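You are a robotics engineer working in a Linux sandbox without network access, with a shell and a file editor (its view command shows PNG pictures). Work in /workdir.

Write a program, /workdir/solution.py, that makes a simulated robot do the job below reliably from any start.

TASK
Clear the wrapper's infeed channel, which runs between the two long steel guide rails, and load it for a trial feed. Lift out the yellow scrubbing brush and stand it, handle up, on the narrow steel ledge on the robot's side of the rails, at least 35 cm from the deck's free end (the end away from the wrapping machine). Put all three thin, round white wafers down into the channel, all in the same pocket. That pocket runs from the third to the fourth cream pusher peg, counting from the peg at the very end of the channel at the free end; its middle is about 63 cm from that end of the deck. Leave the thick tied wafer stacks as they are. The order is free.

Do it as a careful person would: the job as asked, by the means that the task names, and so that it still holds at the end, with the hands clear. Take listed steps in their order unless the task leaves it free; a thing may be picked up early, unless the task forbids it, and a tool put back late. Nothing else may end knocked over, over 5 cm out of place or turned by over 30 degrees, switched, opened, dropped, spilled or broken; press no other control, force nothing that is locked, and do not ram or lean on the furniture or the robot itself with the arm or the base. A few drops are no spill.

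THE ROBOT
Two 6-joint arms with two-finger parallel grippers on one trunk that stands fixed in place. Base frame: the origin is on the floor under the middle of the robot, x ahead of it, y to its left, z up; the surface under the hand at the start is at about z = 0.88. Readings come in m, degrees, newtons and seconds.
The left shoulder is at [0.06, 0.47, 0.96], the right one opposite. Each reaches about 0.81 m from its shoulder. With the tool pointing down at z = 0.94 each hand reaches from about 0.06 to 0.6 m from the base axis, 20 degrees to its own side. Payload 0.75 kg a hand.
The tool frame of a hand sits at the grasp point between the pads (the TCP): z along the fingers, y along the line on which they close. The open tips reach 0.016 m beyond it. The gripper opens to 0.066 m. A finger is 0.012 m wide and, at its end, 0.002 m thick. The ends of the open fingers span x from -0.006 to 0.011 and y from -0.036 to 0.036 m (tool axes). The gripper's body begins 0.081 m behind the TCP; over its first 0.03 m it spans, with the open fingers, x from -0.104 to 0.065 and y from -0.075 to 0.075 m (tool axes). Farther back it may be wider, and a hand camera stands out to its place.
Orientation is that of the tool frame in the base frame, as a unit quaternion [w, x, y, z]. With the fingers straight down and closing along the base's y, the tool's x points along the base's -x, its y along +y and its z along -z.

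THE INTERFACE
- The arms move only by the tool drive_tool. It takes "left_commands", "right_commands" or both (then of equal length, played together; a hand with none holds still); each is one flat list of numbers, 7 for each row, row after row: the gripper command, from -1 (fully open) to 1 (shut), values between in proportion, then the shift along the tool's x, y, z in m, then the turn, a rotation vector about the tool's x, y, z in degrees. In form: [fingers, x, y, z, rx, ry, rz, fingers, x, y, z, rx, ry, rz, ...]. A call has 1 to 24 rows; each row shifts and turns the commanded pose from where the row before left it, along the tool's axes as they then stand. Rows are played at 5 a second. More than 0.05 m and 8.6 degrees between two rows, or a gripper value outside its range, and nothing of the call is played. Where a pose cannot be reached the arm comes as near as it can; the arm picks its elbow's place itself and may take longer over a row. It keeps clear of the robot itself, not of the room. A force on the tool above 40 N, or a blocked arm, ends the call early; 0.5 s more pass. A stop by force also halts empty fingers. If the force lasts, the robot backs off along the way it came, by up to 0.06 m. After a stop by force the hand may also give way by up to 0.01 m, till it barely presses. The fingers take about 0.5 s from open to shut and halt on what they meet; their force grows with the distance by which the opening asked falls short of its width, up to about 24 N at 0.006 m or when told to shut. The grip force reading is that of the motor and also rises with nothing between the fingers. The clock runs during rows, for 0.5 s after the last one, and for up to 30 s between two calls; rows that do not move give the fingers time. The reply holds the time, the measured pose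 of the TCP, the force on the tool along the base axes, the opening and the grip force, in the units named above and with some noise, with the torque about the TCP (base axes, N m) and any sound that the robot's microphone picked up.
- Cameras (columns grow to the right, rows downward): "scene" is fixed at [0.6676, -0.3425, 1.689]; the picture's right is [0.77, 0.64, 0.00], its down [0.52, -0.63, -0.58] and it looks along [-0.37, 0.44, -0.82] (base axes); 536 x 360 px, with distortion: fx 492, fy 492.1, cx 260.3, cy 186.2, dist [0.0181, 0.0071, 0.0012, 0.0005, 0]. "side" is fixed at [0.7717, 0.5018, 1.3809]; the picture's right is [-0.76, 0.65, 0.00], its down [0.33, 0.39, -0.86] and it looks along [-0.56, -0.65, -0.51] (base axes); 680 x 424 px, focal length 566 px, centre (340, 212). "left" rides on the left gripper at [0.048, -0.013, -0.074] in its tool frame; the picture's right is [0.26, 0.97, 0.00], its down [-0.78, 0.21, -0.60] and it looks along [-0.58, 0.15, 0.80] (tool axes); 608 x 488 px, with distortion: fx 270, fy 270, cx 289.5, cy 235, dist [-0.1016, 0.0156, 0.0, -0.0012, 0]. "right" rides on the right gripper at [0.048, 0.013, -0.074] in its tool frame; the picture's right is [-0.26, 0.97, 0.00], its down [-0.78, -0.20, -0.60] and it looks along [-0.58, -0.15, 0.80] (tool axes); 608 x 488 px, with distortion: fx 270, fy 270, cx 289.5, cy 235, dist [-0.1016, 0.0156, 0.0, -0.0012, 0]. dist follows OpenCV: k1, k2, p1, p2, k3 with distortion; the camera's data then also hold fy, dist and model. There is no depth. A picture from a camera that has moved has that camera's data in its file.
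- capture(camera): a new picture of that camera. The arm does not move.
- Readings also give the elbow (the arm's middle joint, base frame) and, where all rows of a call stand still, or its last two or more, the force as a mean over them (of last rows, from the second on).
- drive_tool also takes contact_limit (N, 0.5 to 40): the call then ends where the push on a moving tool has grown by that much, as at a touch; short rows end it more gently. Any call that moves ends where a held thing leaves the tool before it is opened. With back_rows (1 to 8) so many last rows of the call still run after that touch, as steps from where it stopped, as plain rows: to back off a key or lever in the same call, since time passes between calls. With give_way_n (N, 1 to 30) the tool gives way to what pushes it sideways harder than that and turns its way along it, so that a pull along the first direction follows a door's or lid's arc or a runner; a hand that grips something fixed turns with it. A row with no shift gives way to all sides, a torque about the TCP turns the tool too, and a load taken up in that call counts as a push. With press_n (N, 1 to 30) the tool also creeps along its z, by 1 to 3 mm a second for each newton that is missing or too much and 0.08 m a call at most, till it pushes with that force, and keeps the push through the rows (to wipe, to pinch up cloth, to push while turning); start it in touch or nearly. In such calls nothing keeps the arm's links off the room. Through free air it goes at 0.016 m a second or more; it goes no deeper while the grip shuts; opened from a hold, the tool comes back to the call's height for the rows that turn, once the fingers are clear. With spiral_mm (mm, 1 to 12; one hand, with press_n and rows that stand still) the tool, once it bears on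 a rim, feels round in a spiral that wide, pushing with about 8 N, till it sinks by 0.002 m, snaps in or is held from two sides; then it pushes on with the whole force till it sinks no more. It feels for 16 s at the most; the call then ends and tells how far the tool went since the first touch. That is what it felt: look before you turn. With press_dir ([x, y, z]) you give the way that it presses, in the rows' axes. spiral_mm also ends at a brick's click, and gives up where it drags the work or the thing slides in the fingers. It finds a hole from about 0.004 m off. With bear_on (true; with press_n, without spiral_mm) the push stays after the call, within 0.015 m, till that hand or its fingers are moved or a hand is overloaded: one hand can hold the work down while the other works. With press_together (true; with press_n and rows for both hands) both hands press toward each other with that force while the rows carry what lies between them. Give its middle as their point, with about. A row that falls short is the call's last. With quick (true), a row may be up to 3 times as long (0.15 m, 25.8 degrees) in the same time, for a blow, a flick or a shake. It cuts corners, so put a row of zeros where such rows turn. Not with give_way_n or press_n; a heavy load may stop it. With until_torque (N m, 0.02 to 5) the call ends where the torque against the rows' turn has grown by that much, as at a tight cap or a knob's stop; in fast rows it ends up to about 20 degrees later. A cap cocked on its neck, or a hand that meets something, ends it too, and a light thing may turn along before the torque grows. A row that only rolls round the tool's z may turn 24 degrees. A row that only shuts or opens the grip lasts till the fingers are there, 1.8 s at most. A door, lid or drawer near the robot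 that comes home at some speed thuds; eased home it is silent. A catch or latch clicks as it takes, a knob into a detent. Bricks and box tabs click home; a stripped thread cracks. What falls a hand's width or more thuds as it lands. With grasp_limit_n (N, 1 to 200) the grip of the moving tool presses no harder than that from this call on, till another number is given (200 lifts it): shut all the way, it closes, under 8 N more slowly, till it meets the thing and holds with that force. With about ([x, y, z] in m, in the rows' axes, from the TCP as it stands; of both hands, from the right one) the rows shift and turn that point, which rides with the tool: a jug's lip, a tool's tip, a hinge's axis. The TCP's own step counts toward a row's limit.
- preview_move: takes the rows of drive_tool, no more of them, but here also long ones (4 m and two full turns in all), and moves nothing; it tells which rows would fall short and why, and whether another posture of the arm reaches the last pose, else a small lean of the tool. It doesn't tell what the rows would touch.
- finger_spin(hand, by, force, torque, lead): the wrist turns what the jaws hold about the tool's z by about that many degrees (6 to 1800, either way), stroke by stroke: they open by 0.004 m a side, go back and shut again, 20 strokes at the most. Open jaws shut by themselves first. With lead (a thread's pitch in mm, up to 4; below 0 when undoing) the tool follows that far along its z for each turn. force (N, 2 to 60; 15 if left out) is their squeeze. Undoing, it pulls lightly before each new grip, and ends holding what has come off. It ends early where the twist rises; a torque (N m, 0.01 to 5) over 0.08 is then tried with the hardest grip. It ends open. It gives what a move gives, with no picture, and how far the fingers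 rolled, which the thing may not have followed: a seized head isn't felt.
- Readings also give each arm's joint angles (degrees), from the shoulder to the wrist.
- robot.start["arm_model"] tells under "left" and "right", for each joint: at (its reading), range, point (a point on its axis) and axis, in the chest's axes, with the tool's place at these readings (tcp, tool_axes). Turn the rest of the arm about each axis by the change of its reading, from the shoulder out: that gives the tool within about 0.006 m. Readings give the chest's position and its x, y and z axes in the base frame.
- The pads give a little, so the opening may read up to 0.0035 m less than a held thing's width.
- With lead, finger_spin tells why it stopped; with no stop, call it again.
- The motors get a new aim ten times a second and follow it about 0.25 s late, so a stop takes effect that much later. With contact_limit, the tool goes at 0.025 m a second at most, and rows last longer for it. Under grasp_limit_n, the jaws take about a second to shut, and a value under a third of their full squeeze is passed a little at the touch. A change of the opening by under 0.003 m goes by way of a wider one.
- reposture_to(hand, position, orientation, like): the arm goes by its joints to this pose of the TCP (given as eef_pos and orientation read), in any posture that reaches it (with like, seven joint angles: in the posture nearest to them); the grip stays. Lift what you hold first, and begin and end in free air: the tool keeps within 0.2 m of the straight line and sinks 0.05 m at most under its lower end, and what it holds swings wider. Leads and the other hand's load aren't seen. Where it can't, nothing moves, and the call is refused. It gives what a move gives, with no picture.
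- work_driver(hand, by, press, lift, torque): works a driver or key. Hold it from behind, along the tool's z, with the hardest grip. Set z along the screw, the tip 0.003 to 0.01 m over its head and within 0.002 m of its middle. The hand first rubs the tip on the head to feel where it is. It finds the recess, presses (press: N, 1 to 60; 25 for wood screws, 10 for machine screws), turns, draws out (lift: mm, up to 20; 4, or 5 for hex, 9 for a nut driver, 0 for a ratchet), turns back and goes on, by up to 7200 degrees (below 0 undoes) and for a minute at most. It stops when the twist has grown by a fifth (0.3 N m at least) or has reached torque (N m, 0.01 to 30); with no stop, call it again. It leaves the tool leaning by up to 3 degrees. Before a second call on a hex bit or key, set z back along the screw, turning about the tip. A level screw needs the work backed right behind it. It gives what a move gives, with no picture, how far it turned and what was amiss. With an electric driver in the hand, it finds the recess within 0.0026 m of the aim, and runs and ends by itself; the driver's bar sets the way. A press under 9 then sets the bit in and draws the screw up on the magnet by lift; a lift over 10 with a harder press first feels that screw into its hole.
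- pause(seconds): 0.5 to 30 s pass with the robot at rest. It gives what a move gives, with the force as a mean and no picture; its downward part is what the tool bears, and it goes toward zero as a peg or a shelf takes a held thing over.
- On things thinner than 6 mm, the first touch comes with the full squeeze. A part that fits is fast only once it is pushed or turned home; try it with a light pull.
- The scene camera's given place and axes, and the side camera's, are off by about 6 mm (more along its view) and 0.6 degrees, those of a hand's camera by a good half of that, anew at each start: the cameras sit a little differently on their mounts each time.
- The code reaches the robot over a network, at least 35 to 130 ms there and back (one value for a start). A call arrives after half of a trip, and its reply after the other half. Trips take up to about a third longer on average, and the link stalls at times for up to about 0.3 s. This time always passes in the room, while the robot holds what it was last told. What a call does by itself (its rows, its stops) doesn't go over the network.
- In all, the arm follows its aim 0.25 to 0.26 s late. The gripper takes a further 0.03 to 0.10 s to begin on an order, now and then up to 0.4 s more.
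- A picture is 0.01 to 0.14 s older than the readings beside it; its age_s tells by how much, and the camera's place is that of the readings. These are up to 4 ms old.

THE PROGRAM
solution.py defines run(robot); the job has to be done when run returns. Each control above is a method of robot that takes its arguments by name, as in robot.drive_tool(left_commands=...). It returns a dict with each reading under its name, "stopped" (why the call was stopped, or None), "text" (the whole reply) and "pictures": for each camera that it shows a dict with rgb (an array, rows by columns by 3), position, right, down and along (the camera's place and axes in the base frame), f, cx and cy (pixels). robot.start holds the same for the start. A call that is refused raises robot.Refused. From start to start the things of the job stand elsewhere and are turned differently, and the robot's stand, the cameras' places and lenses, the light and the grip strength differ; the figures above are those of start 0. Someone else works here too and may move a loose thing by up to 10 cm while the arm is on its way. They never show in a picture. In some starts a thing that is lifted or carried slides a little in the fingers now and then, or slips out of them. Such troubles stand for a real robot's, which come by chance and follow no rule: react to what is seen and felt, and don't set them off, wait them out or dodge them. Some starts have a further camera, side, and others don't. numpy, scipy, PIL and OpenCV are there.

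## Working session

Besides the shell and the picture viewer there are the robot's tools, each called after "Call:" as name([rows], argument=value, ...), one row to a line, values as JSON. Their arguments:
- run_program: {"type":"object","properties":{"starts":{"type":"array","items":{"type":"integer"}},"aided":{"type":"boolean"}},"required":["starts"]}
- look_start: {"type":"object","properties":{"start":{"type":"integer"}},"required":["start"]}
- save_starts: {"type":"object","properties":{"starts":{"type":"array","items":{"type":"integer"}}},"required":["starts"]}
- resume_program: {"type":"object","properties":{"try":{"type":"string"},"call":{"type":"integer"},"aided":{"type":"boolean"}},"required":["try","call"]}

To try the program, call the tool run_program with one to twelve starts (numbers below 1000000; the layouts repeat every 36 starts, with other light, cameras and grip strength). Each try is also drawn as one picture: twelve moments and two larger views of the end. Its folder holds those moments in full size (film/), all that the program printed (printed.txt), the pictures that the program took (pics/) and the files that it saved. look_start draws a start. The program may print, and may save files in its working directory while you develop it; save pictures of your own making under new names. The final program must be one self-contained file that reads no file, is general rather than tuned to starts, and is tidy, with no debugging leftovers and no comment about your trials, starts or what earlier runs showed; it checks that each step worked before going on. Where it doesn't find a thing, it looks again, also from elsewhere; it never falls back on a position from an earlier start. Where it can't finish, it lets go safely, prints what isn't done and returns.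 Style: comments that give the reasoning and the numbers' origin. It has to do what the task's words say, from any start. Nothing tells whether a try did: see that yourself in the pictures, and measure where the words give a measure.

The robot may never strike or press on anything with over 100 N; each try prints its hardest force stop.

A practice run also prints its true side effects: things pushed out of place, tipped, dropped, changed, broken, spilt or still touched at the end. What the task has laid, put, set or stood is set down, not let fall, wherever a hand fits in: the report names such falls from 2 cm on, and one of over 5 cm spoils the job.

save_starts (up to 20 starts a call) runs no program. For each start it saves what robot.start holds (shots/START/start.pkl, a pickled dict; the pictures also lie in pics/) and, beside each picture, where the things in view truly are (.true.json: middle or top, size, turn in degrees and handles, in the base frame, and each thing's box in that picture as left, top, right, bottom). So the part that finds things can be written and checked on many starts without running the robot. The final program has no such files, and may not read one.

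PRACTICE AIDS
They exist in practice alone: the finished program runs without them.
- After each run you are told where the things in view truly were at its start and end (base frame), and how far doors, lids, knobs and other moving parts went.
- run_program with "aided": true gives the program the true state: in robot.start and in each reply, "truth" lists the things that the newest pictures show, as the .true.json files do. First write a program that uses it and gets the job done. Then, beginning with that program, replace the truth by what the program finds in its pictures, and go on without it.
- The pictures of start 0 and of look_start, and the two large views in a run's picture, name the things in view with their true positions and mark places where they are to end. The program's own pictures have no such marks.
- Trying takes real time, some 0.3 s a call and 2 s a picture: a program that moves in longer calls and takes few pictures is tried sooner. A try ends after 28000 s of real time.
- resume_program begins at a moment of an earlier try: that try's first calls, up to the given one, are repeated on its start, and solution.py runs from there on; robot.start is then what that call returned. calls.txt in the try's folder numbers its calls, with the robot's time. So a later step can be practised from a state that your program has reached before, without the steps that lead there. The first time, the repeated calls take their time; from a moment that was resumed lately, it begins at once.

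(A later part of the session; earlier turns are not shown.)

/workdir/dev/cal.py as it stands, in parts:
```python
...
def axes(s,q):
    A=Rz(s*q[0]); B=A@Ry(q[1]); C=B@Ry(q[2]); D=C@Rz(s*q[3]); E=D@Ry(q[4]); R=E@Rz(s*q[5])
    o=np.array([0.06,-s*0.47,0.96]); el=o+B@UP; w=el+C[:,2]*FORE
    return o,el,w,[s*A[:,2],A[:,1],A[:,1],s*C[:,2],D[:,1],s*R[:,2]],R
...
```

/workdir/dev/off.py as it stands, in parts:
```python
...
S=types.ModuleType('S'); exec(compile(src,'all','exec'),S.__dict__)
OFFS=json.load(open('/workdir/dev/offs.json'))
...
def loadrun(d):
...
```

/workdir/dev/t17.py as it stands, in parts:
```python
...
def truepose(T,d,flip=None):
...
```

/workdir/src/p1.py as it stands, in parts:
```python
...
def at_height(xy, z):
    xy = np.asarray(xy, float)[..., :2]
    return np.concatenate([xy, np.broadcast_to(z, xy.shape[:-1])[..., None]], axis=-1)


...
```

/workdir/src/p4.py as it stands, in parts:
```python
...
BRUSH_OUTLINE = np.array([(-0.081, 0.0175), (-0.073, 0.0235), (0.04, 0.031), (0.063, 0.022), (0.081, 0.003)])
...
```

View /tmp/v.png

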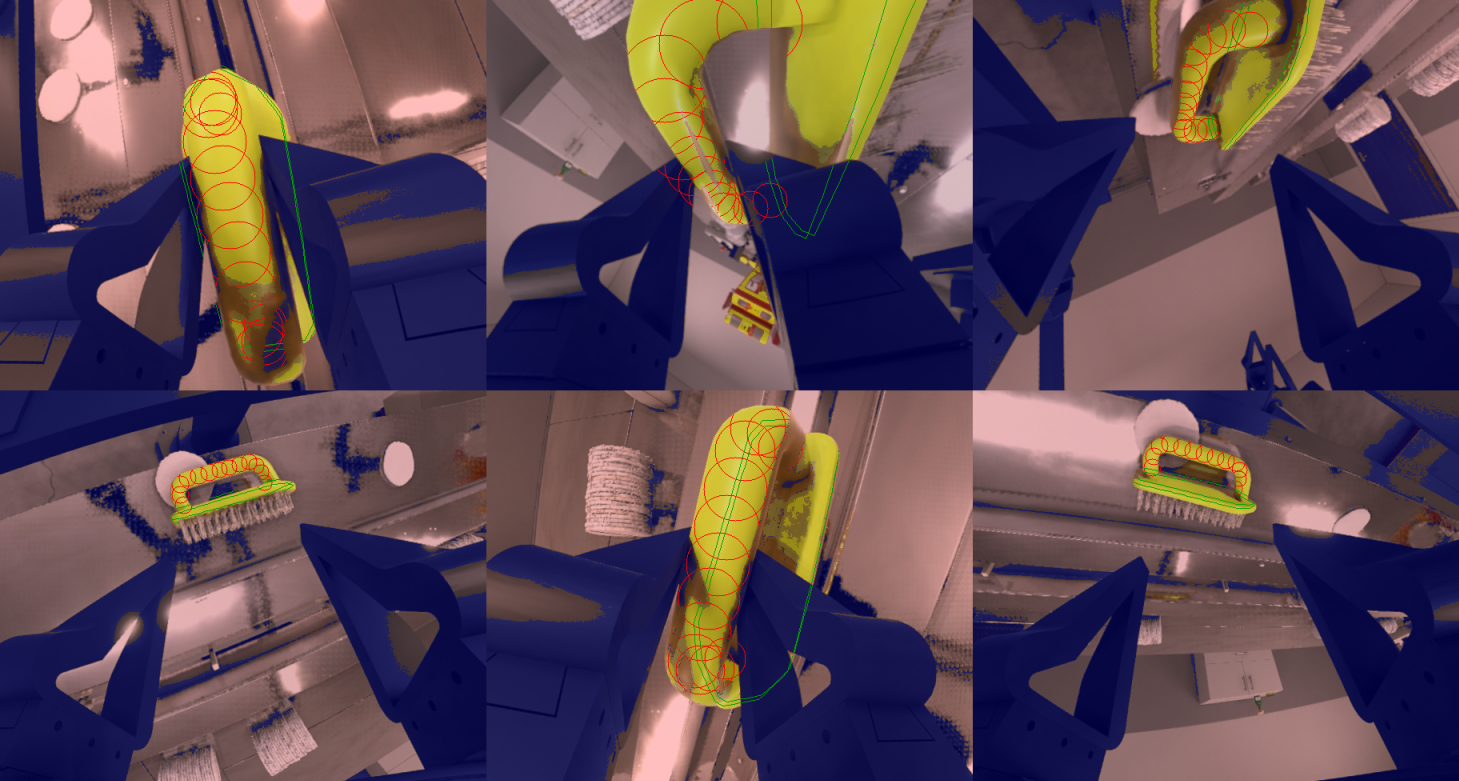

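```bash
cd /workdir/dev; cat > t20.py <<'E'
from t17 import *
# collect views with true brush pose
def collect(runs):
    out=[]
    for run in runs:
        J,V,log=loadrun(run); s=int(run.split('start')[1]); d=np.r_[J.cx-OFFS[str(s%36)][0],J.y0-OFFS[str(s%36)][1],0]
        for n,v in V.items():
            T=[t for t in v.truth or [] if t['name']=='scrubbing brush']
            if v.arm and T and n>38:
                p,R=truepose(T[0],d)
                if np.linalg.norm(v.eye-p)<0.36: out.append((run,n,v,p,R,J,T[0]))
    return out
def silhouette(v,p,R):
    h,w=v.rgb.shape[:2]; c,r=np.meshgrid(np.arange(0,w,2),np.arange(0,h,2)); xy=cv2.undistortPoints(np.column_stack([c.ravel(),r.ravel()]).astype(float)[:,None],v.K,v.dist)[:,0]
    rays=S.at_height(xy,1.0); rays/=np.linalg.norm(rays,axis=1,keepdims=True); rays=rays@v.axes.T@R; eye=(v.eye-p)@R
    d=S.BRUSH_TUBE-eye; ins=(rays@d.T>np.sqrt(np.maximum((d*d).sum(1)-0.012**2,0))).any(1)
    for z in (.031,.036):
        reach=(z-eye[2])/rays[:,2]; x,y=(eye[:2]+rays[:,:2]*reach[:,None]).T; ins|=(reach>0)&(np.abs(y)<np.interp(x,*S.BRUSH_OUTLINE.T,left=0,right=0))
    return ins.reshape(c.shape).astype(np.uint8)
if __name__=='__main__':
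    D=collect([r.split('/')[-1] for r in sorted(glob.glob('/workdir/runs/02*'))+glob.glob('/workdir/runs/019*')]); print(len(D))
    Hi=0;Ho=0;be=[0,.15,.2,.25,.3,.4,.5,.6,.8,2]; se=[-1,.1,.15,.2,.25,.3,.35,.4,.5,.6,1]
    for run,n,v,p,R,J,T in D:
        m=silhouette(v,p,R); k=max(3,int(0.004*270/np.linalg.norm(v.eye-p-R[:,2]*.06))); ker=np.ones((k,k),np.uint8)
        ins=cv2.erode(m,ker)>0; out=(cv2.dilate(m,ker,iterations=4)>0)&~(cv2.dilate(m,ker)>0)
        rgb=v.rgb[::2,::2].astype(float); level=np.nanmedian(v.rgb.min(2)/v.white)
        b=rgb.max(2)/level; s=(rgb[...,1]-rgb[...,2])/(rgb[...,1]+1)
        Hi=Hi+np.histogram2d(b[ins],s[ins],[be,se])[0]; Ho=Ho+np.histogram2d(b[out],s[out],[be,se])[0]
    print(se); print((Hi/Hi.sum()*1000).round().astype(int)); print((Ho/Ho.sum()*1000).round().astype(int))
E
time python3 t20.py
```

```text
251
[-1, 0.1, 0.15, 0.2, 0.25, 0.3, 0.35, 0.4, 0.5, 0.6, 1]
[[ 15   2   1   1   1   1   0   1   1   2]
 [  9   3   2   1   1   0   1   1   1   1]
 [  4   3   2   1   1   1   1   1   2   2]
 [  2   1   1   0   1   1   1   1   3   3]
 [  1   0   0   0   0   0   1   4  16   9]
 [  2   0   1   1   1   1   1   8  30  12]
 [  3   1   1   1   1   1   2  16  50   9]
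 [  5   1   1   1   2   4   7  58 202  18]
 [  3   1   1   2  13  23  29 140 244   1]]
[[ 60   9   4   3   2   2   2   2   0   0]
 [ 49   9   6   9   8   6   3   2   0   0]
 [ 55   8   3   5   6   3   1   1   0   0]
 [ 34   3   2   2   1   1   1   1   0   0]
 [ 65   4   3   2   1   1   1   1   1   0]
 [130   8   3   2   2   1   1   2   2   0]
 [179   6   3   2   2   2   1   2   1   0]
 [170   4   3   2   2   2   1   2   2   0]
 [ 75   0   0   0   0   0   0   1   1   0]]/workdir/dev/t20.py:26: RuntimeWarning: invalid value encountered in divide
  rgb=v.rgb[::2,::2].astype(float); level=np.nanmedian(v.rgb.min(2)/v.white)

real	0m18.690s
user	0m23.855s
sys	0m0.728s
```

```bash
cd /workdir && wc -l src/*.py && cat src/p1.py src/p2.py
```

```text
  225 src/p1.py
  218 src/p2.py
  160 src/p3.py
  262 src/p4.py
   67 src/p5.py
  242 src/p6.py
  256 src/p7.py
  361 src/p8.py
   68 src/p9.py
 1859 total
"""Clear the wrapper's infeed channel and load one pocket with three wafers.

The wafers (74 mm) are wider than the jaws open (66 mm), so each is slid to
the deck's edge with a fingertip, pinched by the part that overhangs and laid
into the channel at a slant. The joint readings are some degrees off, so the
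hand cameras first calibrate both arms against the wafers and the deck's lines.

Units are metres and degrees. Lower-case x, y, z are base axes. X is x less the
channel's centre line, Y is y less the middle of the pocket that is to be loaded.
"""
import collections
import functools
import itertools

import cv2
import numpy as np
from scipy.ndimage import gaussian_filter1d, map_coordinates, maximum_filter1d
from scipy.optimize import least_squares
from scipy.spatial.transform import Rotation

# The machine's build. The robot stands square to it, so only the centre line
# and the place of the pocket along it have to be found.
DECK = 0.88             # top of the deck, which is also the channel's floor
RAIL_TOP = 0.925        # top of the rails and of the pegs
EDGE = -0.275           # X of the deck's edge on the robot's side
RAIL_FOOT = -0.11       # X where the ledge meets the near rail
WALL = 0.04             # half the channel's width
FREE_END = -0.628       # Y of the deck's free end (the task's "about 63 cm")
PEG_PITCH = 0.215
PEGS = (np.arange(5) - 2.5) * PEG_PITCH   # Y of the first five; Y = 0 is between 3rd and 4th

# The loose things.
WAFER_R = 0.037
WAFER_T = 0.004
BRUSH_MIDDLE = 0.042    # heights above the bristle tips: its middle,
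BRUSH_HANDLE = 0.075    # the axis of its handle
BRUSH_TOP = 0.087       # and its top

# The arms, from robot.start["arm_model"]; its third joint is a dummy and is left out.
SHOULDER = np.array([0.06, 0.47, 0.96])
UPPER_ARM = np.array([0.06, 0.0, 0.30])
FOREARM = 0.30
HAND = 0.1997           # wrist centre to TCP
TIP = 0.016             # TCP to fingertips
OPENING = 0.066
# Inside the joints' ranges, and clear of the straight elbow and the straight
# wrist, where a small step of the tool needs a large one of the joints.
Q_LOW = np.array([-120.0, -95.0, 27.0, -165.0, 15.0, -168.0])
Q_HIGH = np.array([120.0, 66.0, 152.0, 165.0, 120.0, 168.0])
PARK = np.array([0.0, -20.0, 80.0, 0.0, 100.0, 0.0])    # hand high, before its own shoulder

UP = np.array([0.0, 0.0, 1.0])


class Setback(Exception):
    """A step did not go as meant; the job is to be looked over and taken up again."""


# --------------------------------------------------------------------------
# Geometry
# --------------------------------------------------------------------------

def unit(v):
    v = np.asarray(v, float)
    return v / np.linalg.norm(v)


def turn(axis, degrees):
    """Rotation matrix (or a stack of them) about axis 0, 1 or 2."""
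    a = np.radians(degrees)
    i, j = (axis + 1) % 3, (axis + 2) % 3
    R = np.zeros(np.shape(a) + (3, 3))
    R[..., axis, axis] = 1.0
    R[..., i, i] = R[..., j, j] = np.cos(a)
    R[..., j, i] = np.sin(a)
    R[..., i, j] = -R[..., j, i]
    return R


def rotvec(R):
    return Rotation.from_matrix(R).as_rotvec(degrees=True)


def matrix(vector):
    return Rotation.from_rotvec(vector, degrees=True).as_matrix()


def aim(heading, pitch):
    """Unit vector with this heading from the x axis, pitched down from the level."""
    h, p = np.radians([heading, pitch])
    return np.array([np.cos(h) * np.cos(p), np.sin(h) * np.cos(p), -np.sin(p)])


def frame(z, y):
    """Tool orientation with the fingers along z, closing as nearly along y as may be."""
    z = unit(z)
    y = unit(np.asarray(y, float) - z * (z @ y))
    return np.column_stack([np.cross(y, z), y, z])


def ring(count):
    a = np.arange(count) * 2 * np.pi / count
    return np.column_stack([np.cos(a), np.sin(a)])


def at_height(xy, z):
    xy = np.asarray(xy, float)[..., :2]
    return np.concatenate([xy, np.broadcast_to(z, xy.shape[:-1])[..., None]], axis=-1)


def subdivide(points, step):
    """The polyline, with points added so that none is farther than step from the next."""
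    points = np.asarray(points, float)
    out = [points[0]]
        out.extend(np.linspace(a, b, int(np.ceil(np.linalg.norm(b - a) / step)) + 1)[1:])
    return np.array(out)


def links(side, q):
    """Shoulder, elbow, wrist centre and tool axes; side is +1 for left, -1 for right."""
    q = np.moveaxis(np.asarray(q, float), -1, 0)
    upper = turn(2, -side * q[0]) @ turn(1, q[1])
    fore = upper @ turn(1, q[2])
    R = fore @ turn(2, -side * q[3]) @ turn(1, q[4]) @ turn(2, -side * q[5])
    shoulder = SHOULDER * [1, side, 1]
    elbow = shoulder + upper @ UPPER_ARM
    return shoulder, elbow, elbow + fore[..., 2] * FOREARM, R


def forward(side, q):
    _, _, wrist, R = links(side, q)
    return wrist + R[..., 2] * HAND, R


def inverse(side, p, R):
    """Joints for a tool pose, elbow up and wrist bent the usual way; None beyond reach."""
    w = p - R[:, 2] * HAND - SHOULDER * [1, side, 1]
    upper = np.linalg.norm(UPPER_ARM)
    crank = np.arctan2(UPPER_ARM[0], UPPER_ARM[2])
    cosine = (w @ w - upper ** 2 - FOREARM ** 2) / (2 * upper * FOREARM)
    if abs(cosine) >= 1:
        return None
    bend = np.arccos(cosine)
    lean = (np.arctan2(np.hypot(w[0], w[1]), w[2])
            - np.arctan2(FOREARM * np.sin(bend), upper + FOREARM * np.cos(bend)))
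    swing, q1, q2 = np.degrees([np.arctan2(w[1], w[0]), lean - crank, bend + crank])
    M = (turn(2, swing) @ turn(1, q1 + q2)).T @ R
    q3, q4, q5 = np.degrees([np.arctan2(M[1, 2], M[0, 2]), np.arccos(np.clip(M[2, 2], -1, 1)),
                             np.arctan2(M[2, 1], -M[2, 0])])
    return np.array([-side * swing, q1, q2, -side * q3, q4, -side * q5])


def levers(q):
    """How hard the arm's weight turns shoulder and elbow, as level lever arms in m."""
    q = np.radians(q)
    pitch = q[..., 1] + q[..., 2]
    hand = np.cos(pitch) * np.cos(q[..., 3]) * np.sin(q[..., 4]) + np.sin(pitch) * np.cos(q[..., 4])
    out = np.zeros(q.shape)
    # The hand's mass sits 0.07 m from the wrist; 1.5 adds the upper arm's own weight.
    out[..., 2] = FOREARM * np.sin(pitch) + 0.07 * hand
    out[..., 1] = out[..., 2] + 1.5 * (UPPER_ARM[0] * np.cos(q[..., 1]) + UPPER_ARM[2] * np.sin(q[..., 1]))
    return out


# --------------------------------------------------------------------------
# Clearance between an arm and the room
# --------------------------------------------------------------------------

def box_skin(low, high, step):
    """Points on the surface of a box."""
    axes = [np.linspace(a, b, int(np.ceil((b - a) / step)) + 1) for a, b in zip(low, high)]
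    points = np.stack(np.meshgrid(*axes), -1).reshape(-1, 3)
    return points[(np.isclose(points, low) | np.isclose(points, high)).any(axis=1)]


def finger_skin():
    """Points on the finger on the tool's +y side when shut: a wedge that grows toward its root."""
    points = []
    for z in np.linspace(TIP, -0.08, 13):
        thick = np.interp(z, [-0.06, -0.035, -0.025, TIP], [0.042, 0.036, 0.022, 0.002])
        half = np.interp(z, [-0.06, TIP], [0.02, 0.007])
        points += [[x, y, z] for x in np.linspace(-half, half, 4) for y in (0.0, thick)]
    return np.array(points)


FINGER = finger_skin()
# The finger slide, the housing on one side of it, the camera on the other, and the wrist.
BODY = np.vstack([box_skin([-0.04, -0.075, -0.125], [0.04, 0.075, -0.081], 0.022),
                  box_skin([-0.104, -0.035, -0.15], [-0.04, 0.035, -0.081], 0.025),
                  box_skin([0.03, -0.035, -0.11], [0.066, 0.035, -0.068], 0.025),
                  box_skin([-0.04, -0.04, -0.22], [0.04, 0.04, -0.125], 0.04)])


@functools.lru_cache(maxsize=32)
def hand_skin(width):
    finger = FINGER + [0, width / 2, 0]
    return np.vstack([finger, finger * [1, -1, 1], BODY])


def box_gap(points, boxes):
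    """Least distance from the points to boxes given as (low, high); below 0 inside one."""
    d = np.maximum(boxes[:, 0] - points[:, None], points[:, None] - boxes[:, 1])
    return float((np.linalg.norm(np.maximum(d, 0), axis=2) + np.minimum(d.max(axis=2), 0)).min())


def machine_boxes(cx, y0):
    """What stands fixed, and the tied stacks, which must not be touched."""
    boxes = [[[EDGE, FREE_END, 0.80], [0.30, 1.2, DECK]],
             [[RAIL_FOOT, -0.57, DECK], [-WALL, 1.2, RAIL_TOP]],
             [[WALL, -0.57, DECK], [-RAIL_FOOT, 1.2, RAIL_TOP]],
             [[-0.16, -0.47, DECK], [RAIL_FOOT, -0.41, 0.90]],      # the near rail's bracket
             [[RAIL_FOOT, 0.12, RAIL_TOP], [-0.085, 0.15, 0.931]],  # a crumb on that rail
             [[-WALL, 0.33, DECK], [WALL, 1.2, 0.96]],              # stacks in the channel,
             [[-0.26, 0.60, DECK], [RAIL_FOOT, 1.2, 0.96]],         # on the ledge
             [[0.13, -0.50, DECK], [0.30, 1.2, 0.96]],              # and beyond the far rail
             [[EDGE, 0.95, DECK], [0.30, 2.0, 1.5]]]                # the wrapping machine
    boxes += [[[-0.006, y - 0.006, DECK], [0.006, y + 0.006, RAIL_TOP]] for y in PEGS]
    stand = [[[-0.4, -0.62, 0.0], [0.175, 0.62, 0.833]]]            # the robot's own base plate
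    return np.vstack([np.array(boxes) + [cx, y0, 0], stand])


# Until the machine is found, everything up to the height of the brush counts as solid.
UNKNOWN_ROOM = np.array([[[0.2, -2.0, 0.0], [2.0, 2.0, DECK + BRUSH_TOP]],
                         [[-0.4, -0.62, 0.0], [0.2, 0.62, 0.833]]])


# --------------------------------------------------------------------------
# One arm
# --------------------------------------------------------------------------

# Calibration of an arm: offsets of the six joints (degrees), their flex under
# the arm's weight (degrees per m of lever), the camera's turn (degrees) and
# shift (m) on its mount, and the shoulder's shift (m). SPREAD is how far each is
# expected to stray: the task gives 2 to 6 degrees for the tool, mostly in the rolls.
OFFSET, FLEX, CAM_TURN, CAM_SHIFT, BASE = slice(0, 6), slice(6, 8), slice(8, 11), slice(11, 14), slice(14, 17)
SPREAD = np.array([1, 1, 1, 3, 1.5, 3, 1, 1, 0.4, 0.4, 0.4] + [0.0008] * 3 + [0.008, 0.004, 0.003])

# The soft joints rest short of their aim: by the sag (degrees per m of lever),
# and against the way they last moved by friction, which grows with the load.
SAG = np.array([0, -2.5, -1.7, 0, 0, 0])
FRICTION = np.array([0.19, 0.45, 0.0, 0.25, 0.25, 0.19])
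LOAD_FRICTION = np.array([0, 1.25, 1.6, 0, 0, 0])


class Arm:
    """Moves one arm along joint paths, in terms of where the tool truly is."""

    def __init__(self, robot, name):
        self.robot, self.name = robot, name
        self.side = 1 if name == "left" else -1
        self.cal = np.zeros(len(SPREAD))
        self.cal_prior = np.zeros(len(SPREAD))
        self.grip = -1.0
        self.load = None            # points on the thing in hand, in tool axes
        self.parted_at = None       # where the last such thing left the hand
        self.white_level = 0.0
        self.read(robot.start)
        self.resync()
        # The camera's nominal place and axes in the tool frame.
        picture = robot.start["pictures"][name]
        R = Rotation.from_quat(np.roll(robot.start[name + "_orientation"], -1)).as_matrix()
        self.eye = R.T @ (np.asarray(picture["position"]) - robot.start[name + "_eef_pos"])
        self.eye_axes = R.T @ picture_axes(picture)

    def read(self, reply):
        self.q = np.delete(reply[self.name + "_joint angles"], 2)
        self.width = reply[self.name + "_grip_width"]

    def resync(self):
        """After a stop the robot's aim is where the arm stands."""
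        self.target = self.q.copy()
        self.sent = self.q + SAG * levers(self.q)
        self.way = np.zeros(6)
        self.bias = np.zeros(6)

    def error(self, q, cal):
        """True joint angles less their readings."""
        return cal[OFFSET] + levers(q) * np.r_[0, cal[FLEX], 0, 0, 0]

    def pose(self, q=None, cal=None):
        """True tool pose at these readings (by default the present ones)."""
        q = self.q if q is None else q
        cal = self.cal if cal is None else cal
        p, R = forward(self.side, q + self.error(q, cal))
        return p + cal[BASE], R

    def solve(self, p, R):
        """Readings at which the tool truly has this pose, or None."""
        q = inverse(self.side, np.asarray(p) - self.cal[BASE], R)
        if q is None or np.any(q < Q_LOW) or np.any(q > Q_HIGH):
            return None
        return q - self.error(q - self.cal[OFFSET], self.cal)

    def solve_all(self, poses):
        """Joint path through the poses; None if one is out of reach or a joint would wrap round."""
        path = []
        for p, R in poses:
            q = self.solve(p, R)
            if q is None or (path and np.abs(q - path[-1]).max() > 90):
                return None
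            path.append(q)
        return path

    def gap(self, q, skin, boxes):
        """Clearance of the hand (skin, in tool axes) and the forearm from the boxes."""
        p, R = self.pose(q)
        _, elbow, wrist, _ = links(self.side, q)
        return min(box_gap(p + skin @ R.T, boxes), box_gap(np.linspace(elbow, wrist, 6), boxes) - 0.045)

    def steps(self, a, b, shift, angle):
        """Joint steps from a (left out) to b that each move the tool by no more than this."""
        for n in itertools.count(1):
            path = np.linspace(a, b, n + 1)
            p, R = forward(self.side, path)
            turns = rotvec(R[:-1].transpose(0, 2, 1) @ R[1:])
            if (np.linalg.norm(np.diff(p, axis=0), axis=1).max() < shift
                    and np.linalg.norm(turns, axis=1).max() < angle):
                return list(path[1:])

    def overshoot(self, q):
        """The aim at which the joints come to rest at q."""
        lever = levers(q)
        return q + SAG * lever + self.bias + self.way * (FRICTION + LOAD_FRICTION * np.abs(lever))

    def follow(self, path, grip=None, rest=1, touching=False):
        """Drive through joint targets, aiming past them by sag and friction.

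        The grip changes evenly on the way. In free air what is left of the miss
        is learnt; when touching, the miss is the push and is left alone.
        """
        before, sent = self.q, [self.sent]
        grips = np.linspace(self.grip, self.grip if grip is None else grip, len(path) + 1)[1:]
        rows = []
        for q, self.grip in zip(path, grips):
            way, self.way = self.way, np.clip(self.way + (q - self.target) * 10, -1, 1)
            # A joint that turns back stands still till its slack is taken up, and the tool
            # would dip by centimetres meanwhile; so the slack is taken up first.
            turns_back = np.abs(self.way - way)[1:3].max() > 1 and np.abs(q - self.target)[1:3].max() > 1.5
            for stage in [self.target] * int(turns_back) + [q]:
                for step in self.steps(sent[-1], self.overshoot(stage), 0.049, 8.5):    # a row's limits
                    (p0, R0), (p1, R1) = forward(self.side, sent[-1]), forward(self.side, step)
                    rows.append([self.grip, *(R0.T @ (p1 - p0)), *rotvec(R0.T @ R1)])
                    sent.append(step)
            self.target = q
        rows += [[self.grip, 0, 0, 0, 0, 0, 0]] * rest
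        for first in range(0, len(rows), 24):
            commands = [float(v) for row in rows[first:first + 24] for v in row]
            try:
                reply = self.robot.drive_tool(**{self.name + "_commands": commands})
            except self.robot.Refused as refusal:
                self.target = self.q.copy()
                raise Setback(f"the {self.name} arm refused a move: {refusal}") from refusal
            self.read(reply)
            self.sent = sent[min(first + 24, len(sent) - 1)]
            if reply["stopped"]:
                self.resync()
                raise Setback(f"the {self.name} arm {reply['stopped']}")
        if not touching:
            miss = self.target - self.q
            if np.abs(miss).max() > 8:
                self.target = self.q.copy()
                raise Setback(f"the {self.name} arm fell short of its aim")
            self.bias += 0.5 * miss * ((np.abs(self.q - before) > 0.25) & (np.abs(self.way) > 0.99))

    def line(self, p, R=None, step=0.02, **how):
        """Straight move of the tool from its present aim, by step a row."""
        p0, R0 = self.pose(self.target)
        swing = np.zeros(3) if R is None else rotvec(R0.T @ R)
        n = int(max(1, np.ceil(np.linalg.norm(p - p0) / step), np.ceil(np.linalg.norm(swing) / 6)))
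        path = self.solve_all([(p0 + (p - p0) * t, R0 @ matrix(swing * t)) for t in np.arange(1, n + 1) / n])
        if path is None:
            raise Setback(f"the {self.name} arm cannot reach that far")
        self.follow(path, **how)

    def settle(self, tolerance=0.0015):
        """Nudge the first three joints till the tool is at its aim."""
        for _ in range(3):
            p = self.pose()[0]
            miss = self.pose(self.target)[0] - p
            if np.linalg.norm(miss) < tolerance:
                return
            slopes = (self.pose(self.q + np.eye(6)[:3])[0] - p).T
            # Damped by 1 mm a degree: along a stretched arm a small miss would take a large turn.
            nudge = np.r_[np.linalg.solve(slopes.T @ slopes + 1e-6 * np.eye(3), slopes.T @ miss), 0, 0, 0]
            nudge[np.abs(nudge) < 0.08] = 0
            self.bias += self.sent - self.overshoot(self.target) + 0.9 * nudge
            self.way = np.where(nudge, np.sign(nudge), self.way)
            self.follow([self.target], touching=True)

    def set_grip(self, grip, touching=False, rows=1):
        self.follow([self.target] * rows, grip=grip, rest=3, touching=touching)

    def let_go(self, grip):
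        """Open slowly, so that what is held settles rather than drops; and note where that was."""
        if self.load is not None:
            p, R = self.pose()
            self.parted_at, self.load = p + R @ self.load.mean(axis=0), None
        self.set_grip(grip, touching=True, rows=8)

    def touch_down(self, farthest):
        """Sink by small steps till the hand lags because its load is borne; then ease the push."""
        def lag():
            return self.pose()[0][2] - self.pose(self.target)[0][2]

        free = lag()
        for _ in range(round(farthest / 0.004)):
            self.line(self.pose(self.target)[0] - UP * 0.004, step=0.002, touching=True)
            if lag() > free + 0.006:        # friction alone holds it back by up to 4 mm
                self.line(self.pose()[0] - UP * 0.004, touching=True)
                break

    def lower(self, boxes):
        """Go straight down till the load, or else the hand, meets what is beneath."""
        p, R = self.pose(self.target)
        points, drop = p + np.vstack([hand_skin(self.width), self.load]) @ R.T, 0.0
        while drop < 0.12 and box_gap(points - UP * drop, boxes) > 0:
            drop += 0.003
        self.line(p - UP * drop, step=0.005, touching=True)

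    def withdraw(self, boxes):
        """Draw the hand 6 cm up and back, by the straight way that leaves most room."""
        p, R = self.pose(self.target)
        skin, options = hand_skin(self.width), []
        for back, near, length in itertools.product((0.5, 0, 1.5, 4), (0, 0.5, 1.5), (0.06, 0.035)):
            shift = unit(UP - R[:, 2] * back + unit(SHOULDER * [1, self.side, 1] - p) * near) * length
            path = self.solve_all([(p + shift * t, R) for t in (0.15, 0.3, 0.6, 1.0)])
            if path is not None:
                room = sum(min(self.gap(q, skin, boxes), 0.02) for q in path) + length - 0.004 * near
                options.append((-round(room, 3), len(options), shift))
        if options:
            self.line(p + min(options)[2], step=0.012)

    def travel(self, q, boxes, grip=None):
        """Go to q by the joints with an empty hand, arching over whatever is in the way."""
        skin = hand_skin(OPENING)
        wanted = min(0.03, self.gap(self.target, skin, boxes) - 0.004, self.gap(q, skin, boxes) - 0.004)
        for arch in (0, 6, 12, 20, 30, 45):
            path = np.array([self.target] + self.steps(self.target, q, 0.035, 7.5))
            path[:, 1] -= arch * np.sin(np.linspace(0, np.pi, len(path)))
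            if all(self.gap(step, skin, boxes) >= wanted for step in path[1:]):
                return self.follow(path[1:], grip=grip)
        raise Setback(f"the {self.name} arm has no free way")
```

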